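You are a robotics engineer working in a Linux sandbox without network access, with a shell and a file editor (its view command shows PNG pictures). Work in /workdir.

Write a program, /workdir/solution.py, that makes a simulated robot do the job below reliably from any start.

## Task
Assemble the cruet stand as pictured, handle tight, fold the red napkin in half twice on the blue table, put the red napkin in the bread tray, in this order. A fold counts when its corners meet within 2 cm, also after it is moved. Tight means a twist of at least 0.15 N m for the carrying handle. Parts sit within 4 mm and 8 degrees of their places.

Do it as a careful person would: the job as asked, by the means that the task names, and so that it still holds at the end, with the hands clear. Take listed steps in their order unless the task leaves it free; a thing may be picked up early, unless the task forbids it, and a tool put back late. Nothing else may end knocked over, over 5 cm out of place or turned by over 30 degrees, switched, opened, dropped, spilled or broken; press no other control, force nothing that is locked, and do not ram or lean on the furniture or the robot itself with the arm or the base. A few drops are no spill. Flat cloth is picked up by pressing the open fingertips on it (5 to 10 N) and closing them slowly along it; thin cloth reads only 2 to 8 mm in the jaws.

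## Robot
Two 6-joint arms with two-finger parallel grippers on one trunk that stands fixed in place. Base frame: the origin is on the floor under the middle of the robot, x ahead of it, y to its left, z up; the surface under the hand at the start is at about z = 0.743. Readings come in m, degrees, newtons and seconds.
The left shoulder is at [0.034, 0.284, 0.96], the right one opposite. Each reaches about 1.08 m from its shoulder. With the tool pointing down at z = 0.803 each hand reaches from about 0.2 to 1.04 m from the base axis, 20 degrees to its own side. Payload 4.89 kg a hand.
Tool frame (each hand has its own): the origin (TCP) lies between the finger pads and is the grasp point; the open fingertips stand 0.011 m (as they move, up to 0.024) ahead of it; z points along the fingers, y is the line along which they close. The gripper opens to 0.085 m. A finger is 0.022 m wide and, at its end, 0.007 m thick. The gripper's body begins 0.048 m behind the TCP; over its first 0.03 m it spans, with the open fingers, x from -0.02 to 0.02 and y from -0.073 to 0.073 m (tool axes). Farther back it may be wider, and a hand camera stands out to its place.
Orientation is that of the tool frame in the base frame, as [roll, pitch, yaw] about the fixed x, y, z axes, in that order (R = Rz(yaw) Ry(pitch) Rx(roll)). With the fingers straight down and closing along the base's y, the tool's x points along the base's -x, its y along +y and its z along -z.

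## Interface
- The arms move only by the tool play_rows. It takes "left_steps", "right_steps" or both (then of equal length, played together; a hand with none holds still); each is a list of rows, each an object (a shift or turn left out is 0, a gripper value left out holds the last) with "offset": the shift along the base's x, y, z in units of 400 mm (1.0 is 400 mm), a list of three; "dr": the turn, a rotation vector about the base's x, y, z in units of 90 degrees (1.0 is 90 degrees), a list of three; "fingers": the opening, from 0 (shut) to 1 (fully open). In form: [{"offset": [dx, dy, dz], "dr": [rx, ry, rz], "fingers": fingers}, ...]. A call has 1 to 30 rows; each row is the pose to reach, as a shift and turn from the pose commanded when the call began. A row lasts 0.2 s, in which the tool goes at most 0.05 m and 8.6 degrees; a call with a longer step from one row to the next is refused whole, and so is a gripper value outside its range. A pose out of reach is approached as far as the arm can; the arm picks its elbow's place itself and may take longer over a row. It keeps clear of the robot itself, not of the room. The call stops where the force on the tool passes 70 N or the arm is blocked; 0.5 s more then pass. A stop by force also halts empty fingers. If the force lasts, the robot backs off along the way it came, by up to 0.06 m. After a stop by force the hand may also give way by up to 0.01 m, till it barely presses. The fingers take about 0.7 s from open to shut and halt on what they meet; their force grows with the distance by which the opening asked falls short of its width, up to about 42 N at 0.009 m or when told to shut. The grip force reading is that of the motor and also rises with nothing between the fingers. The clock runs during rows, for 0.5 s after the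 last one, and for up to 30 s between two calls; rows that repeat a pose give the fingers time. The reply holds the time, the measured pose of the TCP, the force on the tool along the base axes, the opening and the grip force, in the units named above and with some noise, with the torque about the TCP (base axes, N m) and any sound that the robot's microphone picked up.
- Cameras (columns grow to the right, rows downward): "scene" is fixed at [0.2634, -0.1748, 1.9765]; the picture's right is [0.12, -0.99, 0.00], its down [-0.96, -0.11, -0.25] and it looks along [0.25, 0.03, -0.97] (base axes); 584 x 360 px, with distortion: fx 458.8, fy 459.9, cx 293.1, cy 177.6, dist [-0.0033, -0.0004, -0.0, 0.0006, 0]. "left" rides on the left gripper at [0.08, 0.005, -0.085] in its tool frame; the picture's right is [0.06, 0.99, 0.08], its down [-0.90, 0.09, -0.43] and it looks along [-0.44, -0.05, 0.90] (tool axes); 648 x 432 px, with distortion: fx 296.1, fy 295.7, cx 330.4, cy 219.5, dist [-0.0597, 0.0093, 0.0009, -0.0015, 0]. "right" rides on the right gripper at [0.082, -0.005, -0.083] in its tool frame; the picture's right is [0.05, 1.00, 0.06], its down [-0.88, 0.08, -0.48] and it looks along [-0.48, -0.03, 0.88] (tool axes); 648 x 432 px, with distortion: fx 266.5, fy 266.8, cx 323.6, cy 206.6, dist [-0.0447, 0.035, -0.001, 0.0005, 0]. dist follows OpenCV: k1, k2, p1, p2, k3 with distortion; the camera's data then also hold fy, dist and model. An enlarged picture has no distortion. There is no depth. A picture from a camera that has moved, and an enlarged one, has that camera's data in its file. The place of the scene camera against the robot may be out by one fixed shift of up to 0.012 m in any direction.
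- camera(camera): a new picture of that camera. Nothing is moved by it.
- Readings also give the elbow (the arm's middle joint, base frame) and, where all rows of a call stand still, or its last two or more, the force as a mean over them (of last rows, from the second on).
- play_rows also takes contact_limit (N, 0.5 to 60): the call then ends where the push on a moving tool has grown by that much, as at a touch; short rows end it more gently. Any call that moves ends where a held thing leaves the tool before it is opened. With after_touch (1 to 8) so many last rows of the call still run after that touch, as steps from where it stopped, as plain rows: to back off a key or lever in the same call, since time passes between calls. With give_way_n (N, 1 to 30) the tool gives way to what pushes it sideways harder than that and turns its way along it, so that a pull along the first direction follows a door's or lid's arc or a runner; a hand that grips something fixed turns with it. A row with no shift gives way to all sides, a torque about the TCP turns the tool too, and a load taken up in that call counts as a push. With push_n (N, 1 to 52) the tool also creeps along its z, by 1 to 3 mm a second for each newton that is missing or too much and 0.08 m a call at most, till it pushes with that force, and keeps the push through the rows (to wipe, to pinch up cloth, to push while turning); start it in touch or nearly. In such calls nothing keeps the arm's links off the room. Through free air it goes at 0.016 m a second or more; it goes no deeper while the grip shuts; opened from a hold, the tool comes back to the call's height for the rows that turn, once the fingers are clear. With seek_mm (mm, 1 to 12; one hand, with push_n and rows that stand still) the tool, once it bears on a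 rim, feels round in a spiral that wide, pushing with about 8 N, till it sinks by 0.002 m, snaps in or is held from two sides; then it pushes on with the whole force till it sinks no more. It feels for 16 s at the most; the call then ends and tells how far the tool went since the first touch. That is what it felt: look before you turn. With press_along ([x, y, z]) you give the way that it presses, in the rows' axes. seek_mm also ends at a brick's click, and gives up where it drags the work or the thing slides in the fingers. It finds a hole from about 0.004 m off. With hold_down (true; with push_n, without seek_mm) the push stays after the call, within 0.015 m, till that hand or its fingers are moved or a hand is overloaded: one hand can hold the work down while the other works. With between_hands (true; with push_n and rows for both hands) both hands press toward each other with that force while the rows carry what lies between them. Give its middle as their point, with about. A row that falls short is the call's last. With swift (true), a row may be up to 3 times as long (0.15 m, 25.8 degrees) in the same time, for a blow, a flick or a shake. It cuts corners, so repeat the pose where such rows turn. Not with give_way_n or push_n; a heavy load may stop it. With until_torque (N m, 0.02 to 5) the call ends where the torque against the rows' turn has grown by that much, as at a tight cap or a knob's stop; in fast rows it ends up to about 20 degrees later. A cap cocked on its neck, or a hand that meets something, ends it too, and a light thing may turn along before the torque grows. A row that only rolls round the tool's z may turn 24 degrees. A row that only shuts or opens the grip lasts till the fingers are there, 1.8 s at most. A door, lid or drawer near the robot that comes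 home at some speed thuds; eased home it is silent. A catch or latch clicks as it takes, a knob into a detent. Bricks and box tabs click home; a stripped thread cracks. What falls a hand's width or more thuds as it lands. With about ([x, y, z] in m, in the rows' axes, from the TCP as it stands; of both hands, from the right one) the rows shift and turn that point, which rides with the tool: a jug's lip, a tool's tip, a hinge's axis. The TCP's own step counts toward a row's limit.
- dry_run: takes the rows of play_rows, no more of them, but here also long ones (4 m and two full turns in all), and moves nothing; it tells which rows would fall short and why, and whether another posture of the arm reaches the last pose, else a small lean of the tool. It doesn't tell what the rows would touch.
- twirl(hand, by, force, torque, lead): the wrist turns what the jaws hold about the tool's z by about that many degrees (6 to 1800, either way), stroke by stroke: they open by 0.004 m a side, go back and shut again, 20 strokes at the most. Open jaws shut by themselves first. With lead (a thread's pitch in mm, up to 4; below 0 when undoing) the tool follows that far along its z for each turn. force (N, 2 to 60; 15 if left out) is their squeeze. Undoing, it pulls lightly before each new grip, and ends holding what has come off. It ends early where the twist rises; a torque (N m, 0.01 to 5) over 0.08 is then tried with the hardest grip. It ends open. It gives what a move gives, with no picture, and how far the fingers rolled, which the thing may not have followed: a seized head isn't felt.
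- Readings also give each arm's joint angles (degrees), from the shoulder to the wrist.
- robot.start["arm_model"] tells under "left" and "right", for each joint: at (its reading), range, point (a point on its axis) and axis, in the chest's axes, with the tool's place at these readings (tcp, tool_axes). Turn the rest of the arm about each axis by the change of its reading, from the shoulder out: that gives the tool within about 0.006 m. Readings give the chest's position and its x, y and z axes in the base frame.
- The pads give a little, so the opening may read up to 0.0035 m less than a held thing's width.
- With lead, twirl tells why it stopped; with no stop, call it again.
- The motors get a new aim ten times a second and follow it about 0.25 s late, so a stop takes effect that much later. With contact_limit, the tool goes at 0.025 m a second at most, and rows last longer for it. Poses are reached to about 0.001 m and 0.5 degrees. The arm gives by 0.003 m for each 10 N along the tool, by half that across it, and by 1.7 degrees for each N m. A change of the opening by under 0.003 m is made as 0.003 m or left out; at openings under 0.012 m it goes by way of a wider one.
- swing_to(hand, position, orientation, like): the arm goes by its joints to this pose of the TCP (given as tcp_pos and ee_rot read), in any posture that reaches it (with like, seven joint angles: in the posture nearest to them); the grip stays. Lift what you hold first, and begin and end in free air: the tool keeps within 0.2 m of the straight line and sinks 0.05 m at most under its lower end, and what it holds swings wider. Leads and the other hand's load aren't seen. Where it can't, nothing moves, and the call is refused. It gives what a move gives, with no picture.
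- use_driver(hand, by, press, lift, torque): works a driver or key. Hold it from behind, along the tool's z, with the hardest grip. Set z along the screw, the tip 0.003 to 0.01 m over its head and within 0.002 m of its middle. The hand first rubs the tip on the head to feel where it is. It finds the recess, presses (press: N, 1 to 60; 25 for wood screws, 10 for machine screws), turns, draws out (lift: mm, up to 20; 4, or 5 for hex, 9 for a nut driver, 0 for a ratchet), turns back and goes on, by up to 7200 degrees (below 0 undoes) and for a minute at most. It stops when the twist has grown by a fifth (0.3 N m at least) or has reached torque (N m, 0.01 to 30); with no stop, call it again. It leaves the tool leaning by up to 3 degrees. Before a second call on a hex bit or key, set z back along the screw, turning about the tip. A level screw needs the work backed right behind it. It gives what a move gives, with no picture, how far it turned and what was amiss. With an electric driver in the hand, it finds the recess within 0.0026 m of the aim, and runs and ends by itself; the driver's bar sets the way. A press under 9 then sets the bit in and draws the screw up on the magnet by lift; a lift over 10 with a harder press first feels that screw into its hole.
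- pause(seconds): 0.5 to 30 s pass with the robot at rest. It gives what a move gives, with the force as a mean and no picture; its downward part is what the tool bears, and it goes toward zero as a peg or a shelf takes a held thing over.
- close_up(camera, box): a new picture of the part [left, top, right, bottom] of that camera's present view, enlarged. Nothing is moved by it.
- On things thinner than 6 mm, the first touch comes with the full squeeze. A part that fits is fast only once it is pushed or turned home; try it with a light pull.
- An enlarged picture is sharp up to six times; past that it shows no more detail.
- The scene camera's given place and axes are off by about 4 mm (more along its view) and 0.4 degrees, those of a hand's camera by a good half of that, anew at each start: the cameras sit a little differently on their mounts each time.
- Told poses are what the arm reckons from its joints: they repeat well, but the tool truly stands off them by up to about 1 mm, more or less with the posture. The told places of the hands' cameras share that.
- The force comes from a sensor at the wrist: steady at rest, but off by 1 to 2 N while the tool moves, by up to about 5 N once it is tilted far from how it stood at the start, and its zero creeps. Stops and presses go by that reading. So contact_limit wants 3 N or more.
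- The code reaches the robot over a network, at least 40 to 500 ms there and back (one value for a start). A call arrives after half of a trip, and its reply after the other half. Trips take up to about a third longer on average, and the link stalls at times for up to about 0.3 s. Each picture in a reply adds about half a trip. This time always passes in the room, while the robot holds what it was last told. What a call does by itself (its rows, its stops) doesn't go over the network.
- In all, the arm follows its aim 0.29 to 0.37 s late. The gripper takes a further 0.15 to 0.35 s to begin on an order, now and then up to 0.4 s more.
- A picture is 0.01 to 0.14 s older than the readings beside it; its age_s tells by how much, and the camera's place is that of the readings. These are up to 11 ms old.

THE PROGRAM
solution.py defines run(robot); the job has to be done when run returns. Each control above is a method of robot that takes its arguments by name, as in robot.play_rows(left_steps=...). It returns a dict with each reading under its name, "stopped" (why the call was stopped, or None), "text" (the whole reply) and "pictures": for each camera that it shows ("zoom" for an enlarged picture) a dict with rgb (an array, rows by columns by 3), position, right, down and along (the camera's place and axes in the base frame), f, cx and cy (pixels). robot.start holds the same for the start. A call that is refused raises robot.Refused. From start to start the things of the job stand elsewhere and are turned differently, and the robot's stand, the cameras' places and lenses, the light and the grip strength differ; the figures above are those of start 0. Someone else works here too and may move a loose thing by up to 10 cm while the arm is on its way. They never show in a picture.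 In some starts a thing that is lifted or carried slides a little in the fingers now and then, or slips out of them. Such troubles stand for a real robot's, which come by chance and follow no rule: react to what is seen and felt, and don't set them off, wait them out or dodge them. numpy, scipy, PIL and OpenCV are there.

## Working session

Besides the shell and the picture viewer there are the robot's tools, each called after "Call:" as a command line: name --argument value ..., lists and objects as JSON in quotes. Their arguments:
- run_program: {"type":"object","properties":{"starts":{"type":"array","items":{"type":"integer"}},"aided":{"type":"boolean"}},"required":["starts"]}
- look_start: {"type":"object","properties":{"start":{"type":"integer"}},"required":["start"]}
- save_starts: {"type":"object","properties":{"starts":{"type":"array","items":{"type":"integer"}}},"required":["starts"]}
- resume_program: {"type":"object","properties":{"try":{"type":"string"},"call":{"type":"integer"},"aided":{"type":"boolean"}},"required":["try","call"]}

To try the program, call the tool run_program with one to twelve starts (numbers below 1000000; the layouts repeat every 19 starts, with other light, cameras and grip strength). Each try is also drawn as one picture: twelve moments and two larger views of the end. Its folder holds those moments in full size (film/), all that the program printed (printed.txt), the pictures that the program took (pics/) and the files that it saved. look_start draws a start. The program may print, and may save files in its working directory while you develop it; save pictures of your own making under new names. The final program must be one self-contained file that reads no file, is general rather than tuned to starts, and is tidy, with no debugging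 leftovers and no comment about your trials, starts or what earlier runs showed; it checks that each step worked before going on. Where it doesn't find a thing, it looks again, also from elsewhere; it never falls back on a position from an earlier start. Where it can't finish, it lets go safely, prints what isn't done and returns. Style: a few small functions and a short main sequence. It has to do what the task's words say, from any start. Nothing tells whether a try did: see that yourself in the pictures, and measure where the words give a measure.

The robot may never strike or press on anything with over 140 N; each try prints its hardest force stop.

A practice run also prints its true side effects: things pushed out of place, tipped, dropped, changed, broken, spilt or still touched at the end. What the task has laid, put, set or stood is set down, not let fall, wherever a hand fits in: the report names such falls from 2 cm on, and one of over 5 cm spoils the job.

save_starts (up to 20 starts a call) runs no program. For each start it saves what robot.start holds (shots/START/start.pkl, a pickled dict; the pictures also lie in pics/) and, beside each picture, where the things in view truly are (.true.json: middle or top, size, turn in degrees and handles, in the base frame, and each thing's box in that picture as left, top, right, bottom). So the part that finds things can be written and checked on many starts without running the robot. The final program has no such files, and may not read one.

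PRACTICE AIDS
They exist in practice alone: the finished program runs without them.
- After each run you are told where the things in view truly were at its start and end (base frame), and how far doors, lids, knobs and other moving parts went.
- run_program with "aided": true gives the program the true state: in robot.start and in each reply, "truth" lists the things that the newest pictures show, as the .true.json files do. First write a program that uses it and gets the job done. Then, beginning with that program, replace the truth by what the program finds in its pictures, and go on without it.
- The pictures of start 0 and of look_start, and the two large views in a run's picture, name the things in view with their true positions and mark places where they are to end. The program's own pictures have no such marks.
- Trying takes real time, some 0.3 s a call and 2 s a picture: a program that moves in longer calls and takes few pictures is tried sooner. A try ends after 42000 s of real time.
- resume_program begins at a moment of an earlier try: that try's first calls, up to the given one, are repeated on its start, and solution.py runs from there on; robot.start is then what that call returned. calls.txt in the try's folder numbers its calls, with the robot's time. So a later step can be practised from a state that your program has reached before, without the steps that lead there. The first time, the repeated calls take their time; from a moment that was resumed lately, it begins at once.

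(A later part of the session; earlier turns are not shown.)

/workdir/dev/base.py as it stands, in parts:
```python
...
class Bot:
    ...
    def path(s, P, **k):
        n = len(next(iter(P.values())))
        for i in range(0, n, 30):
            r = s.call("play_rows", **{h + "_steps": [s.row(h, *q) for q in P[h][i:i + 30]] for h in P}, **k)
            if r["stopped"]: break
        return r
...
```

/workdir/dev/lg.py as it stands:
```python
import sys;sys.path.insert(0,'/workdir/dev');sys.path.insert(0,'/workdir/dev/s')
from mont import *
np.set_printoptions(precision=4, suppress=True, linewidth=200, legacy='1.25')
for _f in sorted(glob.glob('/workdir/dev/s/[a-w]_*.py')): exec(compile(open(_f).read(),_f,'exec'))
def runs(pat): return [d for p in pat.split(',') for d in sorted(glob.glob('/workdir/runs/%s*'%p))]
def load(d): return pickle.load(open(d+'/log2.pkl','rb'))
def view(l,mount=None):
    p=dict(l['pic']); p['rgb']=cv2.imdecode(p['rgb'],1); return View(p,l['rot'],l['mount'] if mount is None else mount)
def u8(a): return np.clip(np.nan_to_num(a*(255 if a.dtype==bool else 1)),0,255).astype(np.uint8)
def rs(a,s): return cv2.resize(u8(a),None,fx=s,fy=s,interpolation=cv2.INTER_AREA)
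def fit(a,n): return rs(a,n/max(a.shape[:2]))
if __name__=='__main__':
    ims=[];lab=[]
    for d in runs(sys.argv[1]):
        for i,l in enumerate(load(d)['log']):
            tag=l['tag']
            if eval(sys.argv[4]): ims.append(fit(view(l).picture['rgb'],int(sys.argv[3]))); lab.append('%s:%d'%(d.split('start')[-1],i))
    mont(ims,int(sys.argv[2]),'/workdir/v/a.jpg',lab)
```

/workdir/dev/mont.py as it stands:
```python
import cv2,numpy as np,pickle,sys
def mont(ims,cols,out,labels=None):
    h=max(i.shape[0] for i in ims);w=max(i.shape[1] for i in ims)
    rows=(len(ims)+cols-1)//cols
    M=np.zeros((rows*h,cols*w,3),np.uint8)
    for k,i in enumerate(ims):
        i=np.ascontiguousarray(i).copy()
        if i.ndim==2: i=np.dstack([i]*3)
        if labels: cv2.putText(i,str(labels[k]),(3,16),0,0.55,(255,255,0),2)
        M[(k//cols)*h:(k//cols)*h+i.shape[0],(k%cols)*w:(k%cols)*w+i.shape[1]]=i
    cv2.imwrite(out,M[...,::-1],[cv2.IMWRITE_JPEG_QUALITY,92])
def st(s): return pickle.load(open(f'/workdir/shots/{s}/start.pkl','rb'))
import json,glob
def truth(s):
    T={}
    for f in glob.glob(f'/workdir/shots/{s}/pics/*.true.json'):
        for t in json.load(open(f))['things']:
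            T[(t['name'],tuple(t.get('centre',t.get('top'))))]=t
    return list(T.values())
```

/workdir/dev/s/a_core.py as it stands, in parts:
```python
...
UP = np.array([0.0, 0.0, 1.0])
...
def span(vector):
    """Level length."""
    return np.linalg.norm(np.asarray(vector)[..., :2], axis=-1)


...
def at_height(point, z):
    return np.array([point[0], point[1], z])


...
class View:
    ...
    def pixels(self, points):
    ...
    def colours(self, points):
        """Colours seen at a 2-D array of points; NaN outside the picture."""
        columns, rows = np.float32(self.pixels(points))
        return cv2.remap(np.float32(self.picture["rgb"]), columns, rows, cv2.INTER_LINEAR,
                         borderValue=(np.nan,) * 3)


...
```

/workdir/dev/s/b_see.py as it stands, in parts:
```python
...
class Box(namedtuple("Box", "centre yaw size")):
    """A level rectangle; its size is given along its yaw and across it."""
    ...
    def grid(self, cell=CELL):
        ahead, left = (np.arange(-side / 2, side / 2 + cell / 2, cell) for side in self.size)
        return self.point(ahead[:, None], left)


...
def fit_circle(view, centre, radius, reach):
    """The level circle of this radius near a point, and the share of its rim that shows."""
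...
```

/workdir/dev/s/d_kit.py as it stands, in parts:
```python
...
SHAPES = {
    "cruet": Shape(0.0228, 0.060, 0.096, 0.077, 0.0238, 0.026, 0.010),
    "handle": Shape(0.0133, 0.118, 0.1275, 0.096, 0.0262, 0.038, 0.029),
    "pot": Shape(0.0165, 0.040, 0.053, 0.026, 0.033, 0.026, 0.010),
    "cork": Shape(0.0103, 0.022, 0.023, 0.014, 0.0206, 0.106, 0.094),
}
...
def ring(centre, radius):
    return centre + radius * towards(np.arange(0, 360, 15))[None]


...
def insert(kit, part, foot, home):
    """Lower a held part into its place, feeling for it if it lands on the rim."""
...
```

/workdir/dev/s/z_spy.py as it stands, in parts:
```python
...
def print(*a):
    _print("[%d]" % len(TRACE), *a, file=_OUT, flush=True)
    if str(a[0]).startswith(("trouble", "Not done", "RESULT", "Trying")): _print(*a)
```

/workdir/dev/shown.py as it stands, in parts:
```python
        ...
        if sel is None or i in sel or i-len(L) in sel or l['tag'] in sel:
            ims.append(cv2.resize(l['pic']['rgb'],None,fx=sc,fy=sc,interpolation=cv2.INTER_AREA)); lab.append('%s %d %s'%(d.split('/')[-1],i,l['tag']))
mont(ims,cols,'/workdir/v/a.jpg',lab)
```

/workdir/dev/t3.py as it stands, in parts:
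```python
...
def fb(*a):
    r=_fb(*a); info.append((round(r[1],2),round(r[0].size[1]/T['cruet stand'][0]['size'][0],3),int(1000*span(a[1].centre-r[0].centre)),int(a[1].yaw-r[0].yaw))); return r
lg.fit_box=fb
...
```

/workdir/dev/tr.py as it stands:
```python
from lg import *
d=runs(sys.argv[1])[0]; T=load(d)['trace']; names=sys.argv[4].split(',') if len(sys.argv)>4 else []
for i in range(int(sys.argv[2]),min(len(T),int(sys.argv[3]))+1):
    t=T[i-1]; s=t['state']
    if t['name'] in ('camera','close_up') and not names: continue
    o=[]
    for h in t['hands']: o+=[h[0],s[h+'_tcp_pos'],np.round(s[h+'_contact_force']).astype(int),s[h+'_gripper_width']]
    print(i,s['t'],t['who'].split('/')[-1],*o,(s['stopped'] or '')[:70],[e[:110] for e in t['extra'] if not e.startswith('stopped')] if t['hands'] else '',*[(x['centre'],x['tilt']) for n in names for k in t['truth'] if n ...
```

```bash
cd /workdir && for d in runs/027*; do echo $d; grep -v stroke $d/out.txt | cut -c1-130 | tail -n +2; done
```

```text
runs/027_start38
[63] ('handle', 0, 0, 0, array([0.015]), 0.015)
[67] carry 0.05721260510710058
[72] short 2.0119914807548156e-06 [-0.6, 0.3, 0.4] None
[73] pushed -0.00019757128145647673 [-2.6, 1.0, 7.5] None
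[96] ('oil cruet', 0, 40, 40, array([0.015]), 0.015)
[100] carry 0.05546125612591091
[105] short 0.0020086517512331037 [0.6, 1.1, 1.2] None
[106] pushed 0.0019082003114155865 [-0.2, 1.3, 4.5] None
[113] ('vinegar cruet', 0, -30, -30, array([0.015]), 0.015)
[117] carry 0.16546125612591078
[118] trouble: the vinegar cruet did not reach its place 234.0 stopped in row 6 (left hand): the held thing left the tool; the com
[157] trouble: the vinegar cruet is not found 276.0 None
[190] trouble: the vinegar cruet is not found 316.2 None
[190] Not done: the vinegar cruet is not found
runs/027_start44
[63] ('handle', 0, 0, 0, array([0.015]), 0.015)
[67] carry 0.060737241468280856
[72] short -8.829437542634544e-05 [-0.9, -1.8, 0.2] None
[73] pushed -0.00038771453900454667 [-2.1, -2.5, 7.6] None
[101] ('oil cruet', 0, -100, -100, array([0.015]), 0.015)
[105] carry 0.04787284942566583
[110] short 0.016682487462559847 [0.9, -0.4, -1.3] stopped in row 4 (left hand): the force on the tool changed by as much as was a
[111] seek 0.00278610579401406 [2.9, 3.5, 6.7] None
[112] pushed 0.0027857523794403427 [2.8, 3.1, 6.8] None
[119] ('vinegar cruet', 0, 100, 100, array([0.015]), 0.015)
[123] carry 0.17787284942566584
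[128] short 0.0025857144049254988 [0.0, 0.2, 1.0] stopped in row 6 (left hand): the force on the tool changed by as much as was as
[129] pushed 0.0024857144049255098 [-0.4, 0.4, 5.9] None
[136] ('salt pot', 12, 0, 0, array([0.015]), 0.015)
[140] carry 0.07787284942566586
[145] short 0.002282143089909372 [0.9, -0.4, 1.4] stopped in row 6 (left hand): the force on the tool changed by as much as was as
[146] pushed 0.0022812293394723904 [-1.3, 0.2, 8.8] None
[153] ('paprika pot', 12, 0, 0, array([0.015]), 0.015)
[157] carry 0.04787284942566583
[158] trouble: the paprika pot did not reach its place 306.2 stopped in row 4 (left hand): the held thing left the tool; the comma
[184] trouble: the paprika pot is not found 329.7 None
[213] trouble: the paprika pot is not found 357.1 None
[213] Not done: the paprika pot is not found
runs/027_start49
[63] ('handle', 0, 0, 0, array([0.015]), 0.015)
[67] carry 0.05781856486828629
[72] short 0.00034332805095438346 [0.0, -0.8, 1.3] None
[73] pushed 0.00014332805095440548 [-0.9, -0.8, 7.0] None
[101] ('oil cruet', 0, 30, 30, array([0.015]), 0.015)
[105] carry 0.16587586017303801
[110] short 0.0020500499195655886 [-0.2, -0.1, 2.9] None
[111] pushed 0.0020500499195655886 [-1.3, -1.1, 7.3] None
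[118] ('vinegar cruet', 0, -50, -50, array([0.015]), 0.015)
[122] carry 0.16587586017303801
[127] short 0.0019469060738432908 [-0.6, -0.2, 2.9] None
[128] pushed 0.0018470594499546689 [-1.5, 0.1, 6.3] None
[135] ('salt pot', 12, -10, -10, array([0.015]), 0.015)
[139] trouble: the salt pot is not in the fingers 268.7 None
[167] ('salt pot', 12, -10, -10, array([0.015]), 0.015)
[171] carry 0.04587586017303802
[176] short 0.002065756099588145 [1.5, -0.4, 0.5] stopped in row 5 (left hand): the force on the tool changed by as much as was as
[177] pushed 0.00226568274889849 [0.1, -0.8, 6.6] None
[184] ('paprika pot', 12, 0, 0, array([0.015]), 0.015)
[188] carry 0.04587586017303802
[193] short 0.0022572289226819864 [0.6, -0.1, 0.5] stopped in row 5 (left hand): the force on the tool changed by as much as was a
[194] pushed 0.0022572289226819864 [-1.4, 0.0, 9.0] None
[203] ('cork', 0, 30, 30, array([0.015]), 0.015)
[207] carry 0.12549389147469336
[212] short 0.0030483850044770167 [0.4, -0.1, 1.7] stopped in row 5 (left hand): the force on the tool changed by as much as was a
[213] pushed 0.0017480948604555735 [-2.2, -0.4, 24.9] None
[218] cork 0.0021586292213290337
[219] cork 0.0017586292213289667 [-6.8, -1.2, 51.5]
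[227] ('cork', 0, -30, -30, array([0.015]), 0.015)
[231] carry 0.12549389147469336
[236] short 0.003449256129957945 [0.5, -0.8, 1.9] stopped in row 5 (left hand): the force on the tool changed by as much as was as
[237] pushed 0.0022493756288819444 [-2.8, -1.0, 25.0] None
[242] cork 0.0020586292213290447
[243] cork 0.0015586292213289887 [-7.6, -3.1, 51.7]
runs/027_start56
[63] ('handle', 0, -30, -30, array([0.015]), 0.015)
[67] carry 0.05566822417779571
[72] short 0.0012819594494359876 [-2.1, 0.6, 2.5] None
[73] pushed 0.00108068464974731 [-3.1, 0.5, 5.5] None
[101] ('oil cruet', 0, 40, 40, array([0.015]), 0.015)
[105] carry 0.16440457443743917
[110] short 0.0023140235749326 [0.1, 0.7, 3.6] None
[111] pushed 0.0022140235749325 [0.8, 1.0, 8.0] None
[118] ('vinegar cruet', 0, -40, -40, array([0.015]), 0.015)
[122] carry 0.04440457443743917
[127] short 0.0019141579447029544 [-0.9, 0.3, 2.1] None
[128] pushed 0.0019141579447029544 [-3.2, 0.5, 8.5] None
[135] trouble: the salt pot is no longer where it was 273.2 None
[162] trouble: the salt pot is no longer where it was 305.6 None
[189] ('salt pot', 12, 140, 140, array([0.015]), 0.015)
[193] carry 0.16440457443743917
[194] trouble: the salt pot did not reach its place 351.8 stopped in row 6 (left hand): the held thing left the tool; the commande
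[194] Not done: the salt pot did not reach its place
```

```bash
cd /workdir && python dev/tr.py 027_start38 113 121 vinegar; echo; python dev/tr.py 027_start44 153 161 paprika; echo; python dev/tr.py 027_start56 189 195 salt; echo;  python dev/tr.py 027_start49 133 143 salt; python dev/tr.py 027_start49 211 220 ; python - <<'E'
import sys; sys.path.insert(0,'dev')
from lg import *
for d in runs('027_start49,027_start56'):
    last=None
    for i,t in enumerate(load(d)['trace']):
        c=t['truth'].get('salt pot',[{}])[0].get('centre')
        if c!=last: print(d[-2:],i+1,t['who'][-30:],c); last=c
E
```

```text
113 224.3 look_down   ([0.522, 0.064, 0.79], 0)
114 226.7 take l [0.5223, 0.0638, 0.9467] [0 1 0] 0.038  [] ([0.522, 0.064, 0.79], 0)
115 227.9 take l [0.5216, 0.0641, 0.8684] [0 0 0] 0.038  [] ([0.522, 0.064, 0.79], 0)
116 229.9 take l [0.5212, 0.0645, 0.8425] [0 1 1] 0.038  [] ([0.522, 0.064, 0.79], 0)
117 232.1 grip l [0.5212, 0.065, 0.8427] [0 0 0] 0.0228  [] ([0.522, 0.064, 0.79], 0)
118 234.0 carry l [0.5213, 0.0638, 0.979] [ 1  0 -1] 0.0 stopped in row 6 (left hand): the held thing left the tool; the comman [] ([0.589, 0.121, 0.766], 90)
119 235.7 grip l [0.5215, 0.0636, 0.9787] [ 1  0 -1] 0.0452  [] ([0.589, 0.121, 0.766], 90)
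120 237.6 look_down l [0.5502, 0.0122, 0.995] [ 0  1 -1] 0.0452  [] ([0.589, 0.121, 0.766], 90)
121 237.6 look_down   ([0.589, 0.121, 0.766], 90)

153 297.8 look_down   ([0.677, 0.079, 0.766], 0)
154 299.6 take l [0.672, 0.08, 0.9414] [1 0 0] 0.0508  [] ([0.677, 0.079, 0.766], 0)
155 300.9 take l [0.6713, 0.0792, 0.8269] [1 0 1] 0.0508  [] ([0.677, 0.079, 0.766], 0)
156 303.1 take l [0.6724, 0.0797, 0.7905] [1 0 0] 0.0508  [] ([0.677, 0.079, 0.766], 0)
157 304.9 grip l [0.6722, 0.0798, 0.7905] [1 0 0] 0.0348  [] ([0.677, 0.08, 0.766], 0)
158 306.2 carry l [0.7085, 0.1023, 0.8383] [ 0 -1  0] 0.0 stopped in row 4 (left hand): the held thing left the tool; the comman [] ([0.648, 0.12, 0.755], 90)
159 307.8 grip l [0.7088, 0.1026, 0.8383] [0 0 0] 0.0456  [] ([0.648, 0.12, 0.755], 90)
160 309.1 rise l [0.7084, 0.1024, 0.9524] [1 0 0] 0.0456  [] ([0.648, 0.12, 0.755], 90)
161 310.6 look_down l [0.636, 0.0516, 0.9896] [0 0 0] 0.0456  [] ([0.648, 0.12, 0.755], 90)

189 339.2 look_down   ([0.624, 0.268, 0.76], 0)
190 344.4 take l [0.6276, 0.2645, 0.939] [0 0 1] 0.0448  [] ([0.624, 0.268, 0.76], 0)
191 345.9 take l [0.6279, 0.2654, 0.8164] [-1  0  0] 0.0448  [] ([0.624, 0.268, 0.76], 0)
192 348.0 take l [0.6272, 0.2653, 0.784] [0 0 0] 0.0448  [] ([0.624, 0.268, 0.76], 0)
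193 350.1 grip l [0.6272, 0.2653, 0.7841] [ 0 -1  1] 0.0307  [] ([0.624, 0.268, 0.76], 0)
194 351.8 carry l [0.6276, 0.2655, 0.9036] [0 0 0] 0.0091 stopped in row 6 (left hand): the held thing left the tool; the comman [] ([0.595, 0.233, 0.751], 90)

133 259.5 look_down   ([0.761, 0.587, 0.772], 0)
134 261.4 look_down l [0.8198, 0.5937, 0.9733] [0 0 1] 0.0359  [] ([0.761, 0.587, 0.772], 0)
135 261.4 look_down   ([0.761, 0.587, 0.772], 0)
136 263.3 take l [0.756, 0.5877, 0.9496] [1 0 0] 0.0467  [] ([0.761, 0.587, 0.772], 0)
137 264.6 take l [0.7555, 0.5879, 0.8297] [1 0 0] 0.0467  [] ([0.761, 0.587, 0.772], 0)
138 266.8 take l [0.7548, 0.5879, 0.7943] [1 0 0] 0.0467  [] ([0.761, 0.587, 0.772], 0)
139 268.7 grip l [0.7547, 0.5879, 0.7943] [1 0 0] 0.0  [] ([0.761, 0.587, 0.772], 0)
140 270.2 grip l [0.7547, 0.5879, 0.7943] [1 0 0] 0.0456  [] ([0.761, 0.587, 0.772], 0)
141 271.8 rise l [0.755, 0.588, 0.9533] [ 1  0 -1] 0.0456  [] ([0.761, 0.587, 0.772], 0)
142 274.5 look_down l [0.5691, 0.2553, 0.9984] [0 0 1] 0.0456  [] ([0.701, 0.57, 0.772], 0)
143 274.5 look_down   ([0.701, 0.57, 0.772], 0)
211 370.4 aim l [0.7523, 0.4676, 0.8936] [ 0 -1  1] 0.02  []
212 372.3 aim l [0.753, 0.4666, 0.8801] [0 0 2] 0.02 stopped in row 5 (left hand): the force on the tool changed by as much []
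213 374.6 insert l [0.7536, 0.4668, 0.8788] [-2  0 25] 0.02  ['heard: snap']
214 377.1 grip l [0.7541, 0.467, 0.8789] [0 0 1] 0.0327  []
215 378.2 release l [0.7533, 0.4666, 0.8883] [ 0 -1  0] 0.0327  []
216 380.0 grip l [0.7533, 0.4667, 0.8895] [0 0 2] 0.0  []
217 380.9 press_cork l [0.7517, 0.4673, 0.8922] [ 0 -1  0] 0.0 stopped in row 1 (left hand): the held thing left the tool; the comman []
218 382.6 press_cork l [0.7523, 0.467, 0.888] [-2  0 10] 0.0  []
219 385.4 press_cork l [0.7538, 0.4669, 0.8876] [-7 -1 52] 0.0  []
220 386.7 press_cork l [0.753, 0.4673, 0.8878] [ 0  0 14] 0.0  []
49 1  [0.761, 0.587, 0.772]
49 142 assemble/survey/look_down [0.701, 0.57, 0.772]
49 183 _part/locate/examine/look_down [0.686, 0.469, 0.784]
56 1  [0.624, 0.268, 0.76]
56 194 assemble/fit_part/carry [0.595, 0.233, 0.751]
```

View /workdir/runs/027_start49/film.png

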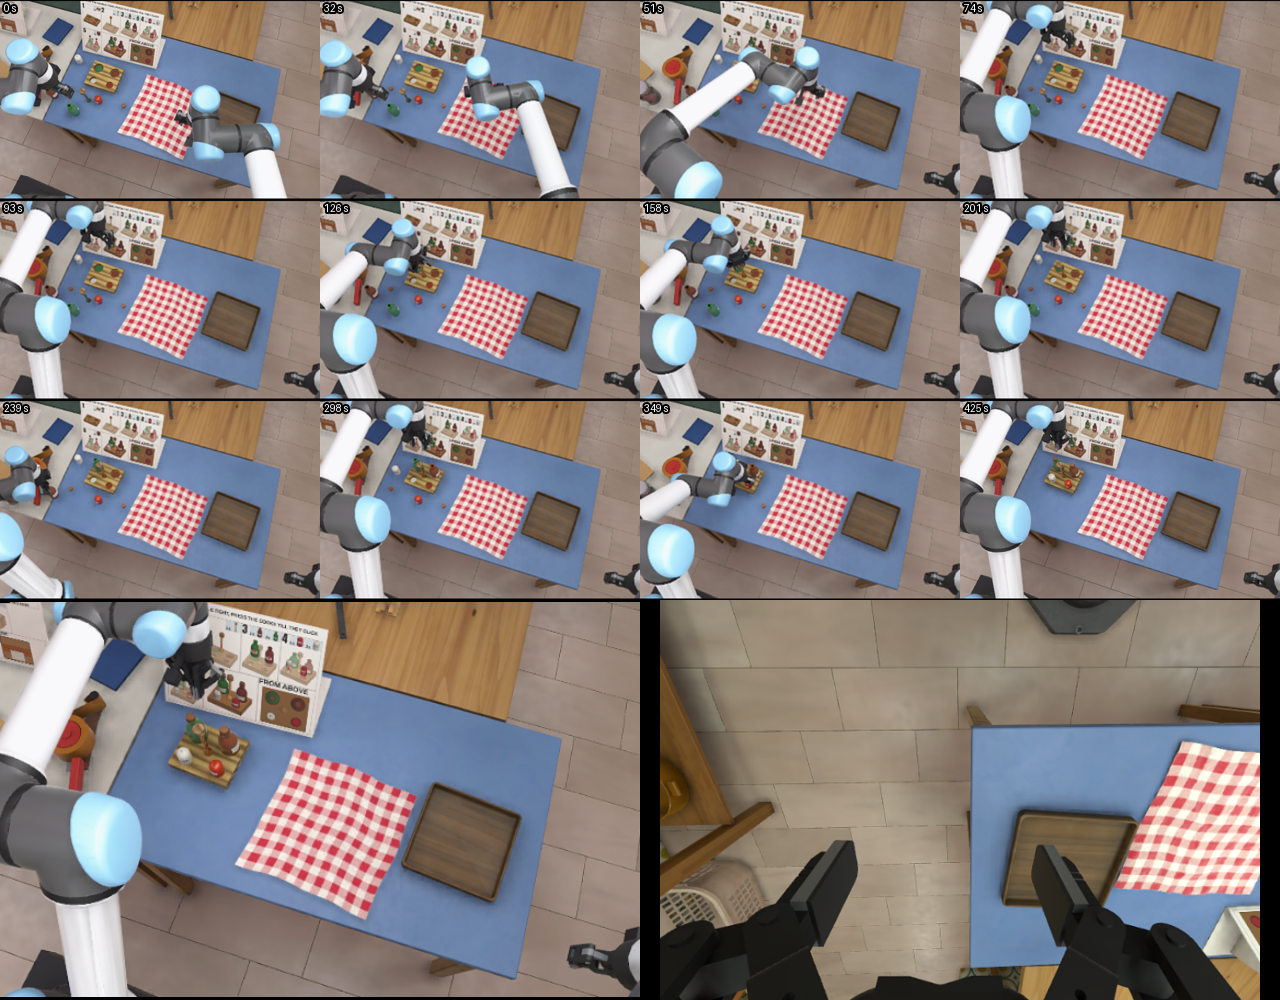

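```bash
cd /workdir && cat > dev/t8.py <<'E'
from lg import *
ims=[];lab=[]
for d in runs('027'):
    seen=set()
    for i,l in enumerate(load(d)['log']):
        if 'examine' not in l['tag']: continue
        for n,ts in l['truth'].items():
            for t in ts:
                if t.get('tilt',0)>30 and span(l['args'][0]-t['centre'])<0.03 and n not in seen:
                    seen.add(n); g=Box(np.array(t['centre']),0,(0.12,0.12)).grid(0.0003); ims.append(u8(view(l).colours(g))); lab.append('%s %d %s'%(d[-2:],i,n[:4])); print(d,t)
d=runs('027_start56')[0]
for i,l in enumerate(load(d)['log']):
    if 'examine' in l['tag'] and span(l['args'][0]-[0.624,0.268,0])<0.02:
        v=view(l); s=l['truth']['cruet stand'][0]['size'][0]/0.16; z=l['args'][0][2]-0.05
        print(i,l['tag'][9:30],[(k,round(fit_circle(v,at_height(l['args'][0],z+S.rim*s),S.radius*s,0.018)[1],2)) for k,S in SHAPES.items()])
        if len(ims)<4: ims.append(u8(v.colours(Box(l['args'][0],0,(0.12,0.12)).grid(0.0003)))); lab.append('56')
mont(ims,4,'v/a.jpg',lab)
E
python dev/t8.py; python - <<'E'
import sys; sys.path.insert(0,'/workdir/dev')
from lg import *
print([l['tag'] for l in load(runs('025')[0])['log']][18:])
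E
cp v/a.jpg v/b.jpg; python dev/lg.py 025_start37 4 400 "'side' in tag"
```

```text
/workdir/runs/027_start38 {'name': 'vinegar cruet', 'centre': [0.589, 0.121, 0.766], 'size': [0.046, 0.046, 0.093], 'yaw': -51.0, 'tilt': 90, 'foot_top_z': [0.734, 0.798]}
/workdir/runs/027_start38 {'name': 'cork stopper', 'centre': [0.6, 0.061, 0.752], 'size': [0.02, 0.02, 0.022], 'yaw': 98.0, 'tilt': 64, 'foot_top_z': [0.735, 0.77]}
/workdir/runs/027_start44 {'name': 'paprika pot', 'centre': [0.648, 0.12, 0.755], 'size': [0.035, 0.035, 0.056], 'yaw': -144.0, 'tilt': 90, 'foot_top_z': [0.73, 0.78]}
24 survey/examine/look_d [('cruet', 0.1), ('handle', 1.0), ('pot', 1.0), ('cork', 0.35)]
38 fit_part/locate/exami [('cruet', 0.1), ('handle', 1.0), ('pot', 1.0), ('cork', 0.31)]
47 survey/examine/look_d [('cruet', 0.12), ('handle', 0.77), ('pot', 1.0), ('cork', 0.31)]
51 fit_part/locate/exami [('cruet', 0.08), ('handle', 1.0), ('pot', 1.0), ('cork', 0.29)]
59 survey/examine/look_d [('cruet', 0.1), ('handle', 0.92), ('pot', 1.0), ('cork', 0.29)]
64 fit_part/locate/exami [('cruet', 0.08), ('handle', 0.98), ('pot', 1.0), ('cork', 0.27)]
['top cruet stand', 'top carrying handle', 'side carrying handle', 'top oil cruet', 'side oil cruet', 'side oil cruet', 'side oil cruet', 'top vinegar cruet', 'side vinegar cruet', 'side vinegar cruet', 'side vinegar cruet', 'top salt pot', 'side salt pot', 'side salt pot', 'side salt pot', 'top paprika pot', 'side paprika pot', 'side paprika pot', 'side paprika pot', 'top cork stopper', 'side cork stopper', 'top cork stopper', 'side cork stopper']
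```

View /workdir/v/b.jpg

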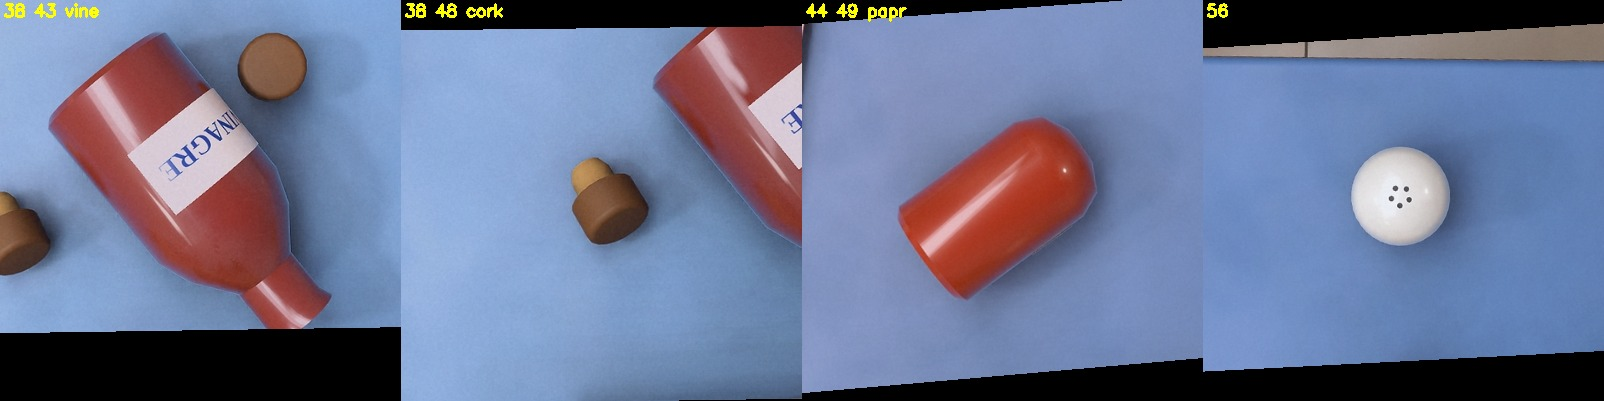

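View /workdir/v/a.jpg

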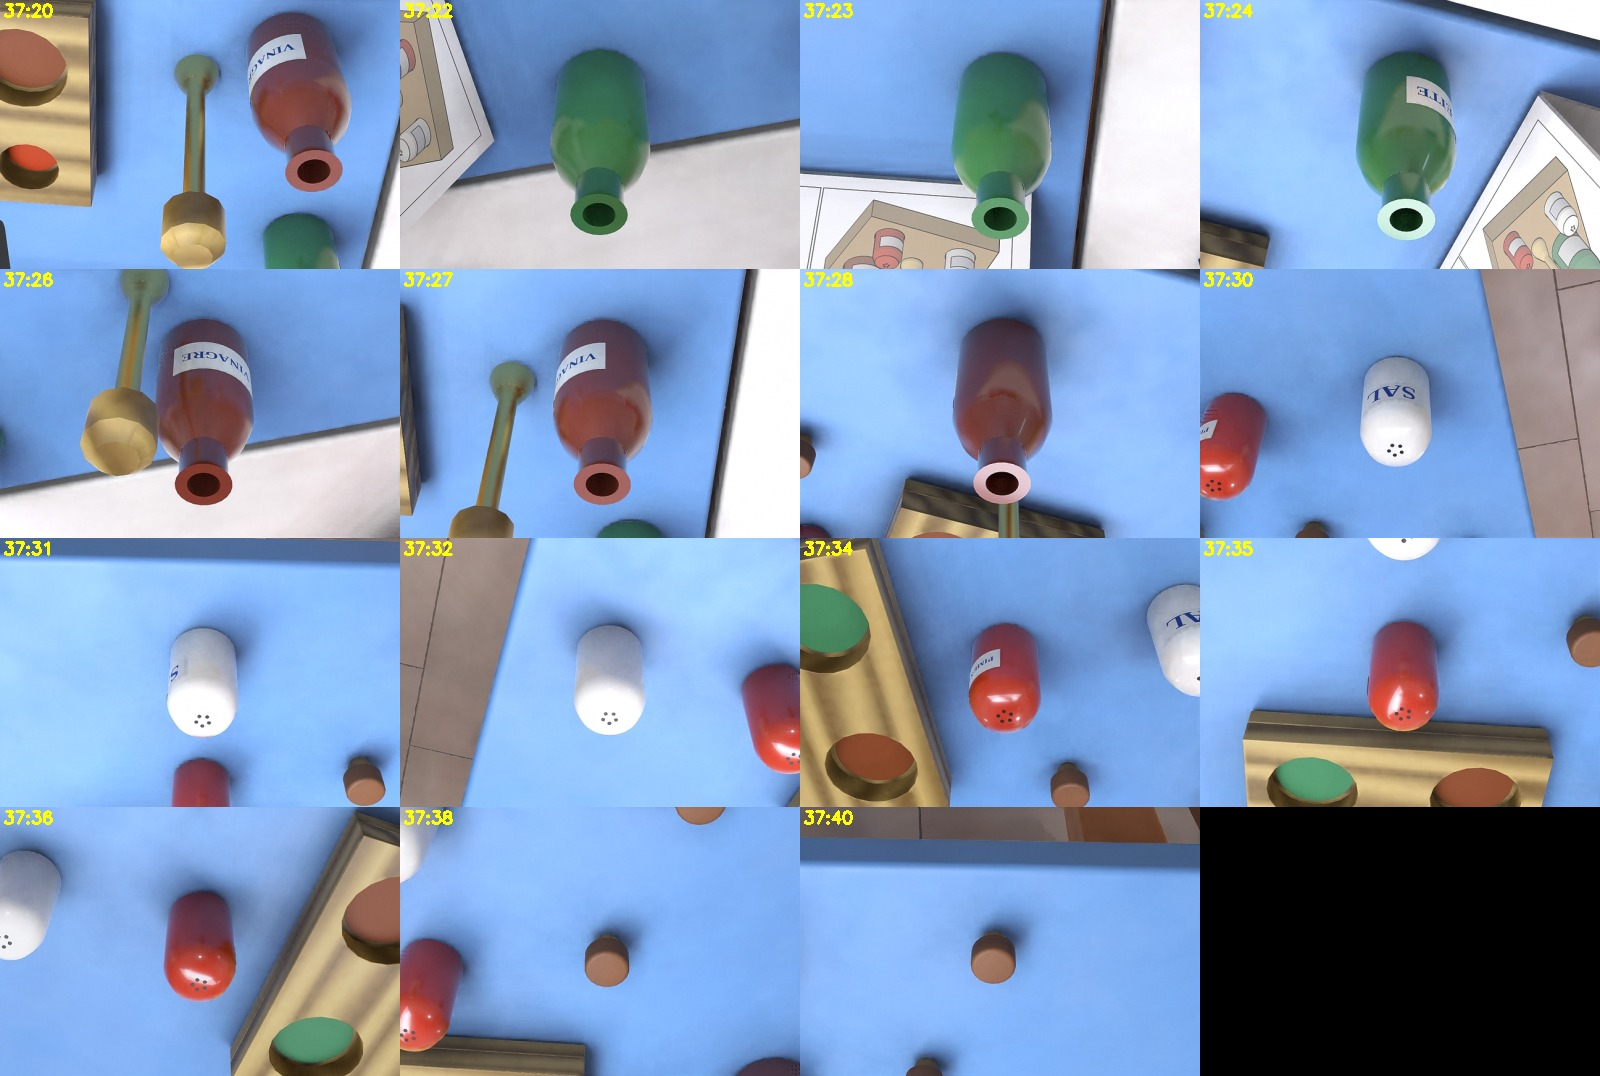

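```bash
cd /workdir && cat > dev/t9.py <<'E'
from lg import *
M=pickle.load(open('dev/mounts.pkl','rb')); ims=[]
P=np.array(((0,9.5),(10,9.5),(13,4),(96,4),(97,8),(102,13.3),(118,13.3),(127.5,7)))/1000
for d in runs('025_start37,025_start36,025_start27'):
    l=[l for l in load(d)['log'] if l['tag']=='side carrying handle'][0]; v=view(l,M[d,'left']); t=l['truth']['carrying handle'][0]; s=l['truth']['cruet stand'][0]['size'][0]/0.16
    im=cv2.resize(v.picture['rgb'],None,fx=2,fy=2); f=at_height(t['centre'],t['foot_top_z'][0])
    for h,r in P*s:
        for x,y in zip(*[a[0] for a in v.pixels(ring(f+h*UP,r))]): cv2.circle(im,(int(2*x),int(2*y)),1,(255,0,0),-1)
    ims.append(im[100:,450:850])
mont(ims,3,'v/a.jpg')
T=load(runs('027_start49')[0])['trace']; print([k for k in T[212]['state'] if not k.startswith(('left','right'))],T[212]['state'].get('heard'))
E
python dev/t9.py; grep stroke runs/027_start38/out.txt | cut -c1-140
```

```text
['stopped', 't', 'chest position', 'chest axes', 'taken', '1.72 times; it has an f, cx and cy of its own', '3.97 times; it has an f, cx and cy of its own', '2.71 times; it has an f, cx and cy of its own', 'stopped in row 10 (left hand)', '1.73 times; it has an f, cx and cy of its own', '2.48 times; it has an f, cx and cy of its own', '3.93 times; it has an f, cx and cy of its own', '1.86 times; it has an f, cx and cy of its own', 'stopped in row 5 (left hand)', '1.87 times; it has an f, cx and cy of its own', '4.13 times; it has an f, cx and cy of its own', '1.78 times; it has an f, cx and cy of its own', 'heard'] snap
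[74] stroke 16 [0.7261, 0.1312, 0.8885] [-0.01, 0.15, 0.02] None
[79] stroke 30 [0.7248, 0.1307, 0.8875] [0.03, 0.27, 0.02] None
[84] stroke 30 [0.7247, 0.1306, 0.8872] [0.01, 0.17, 0.05] None
[89] stroke 30 [0.7251, 0.1295, 0.8865] [-0.05, 0.02, -0.09] stopped in row 24 (left hand): the torque grew by the amount asked; the command
```

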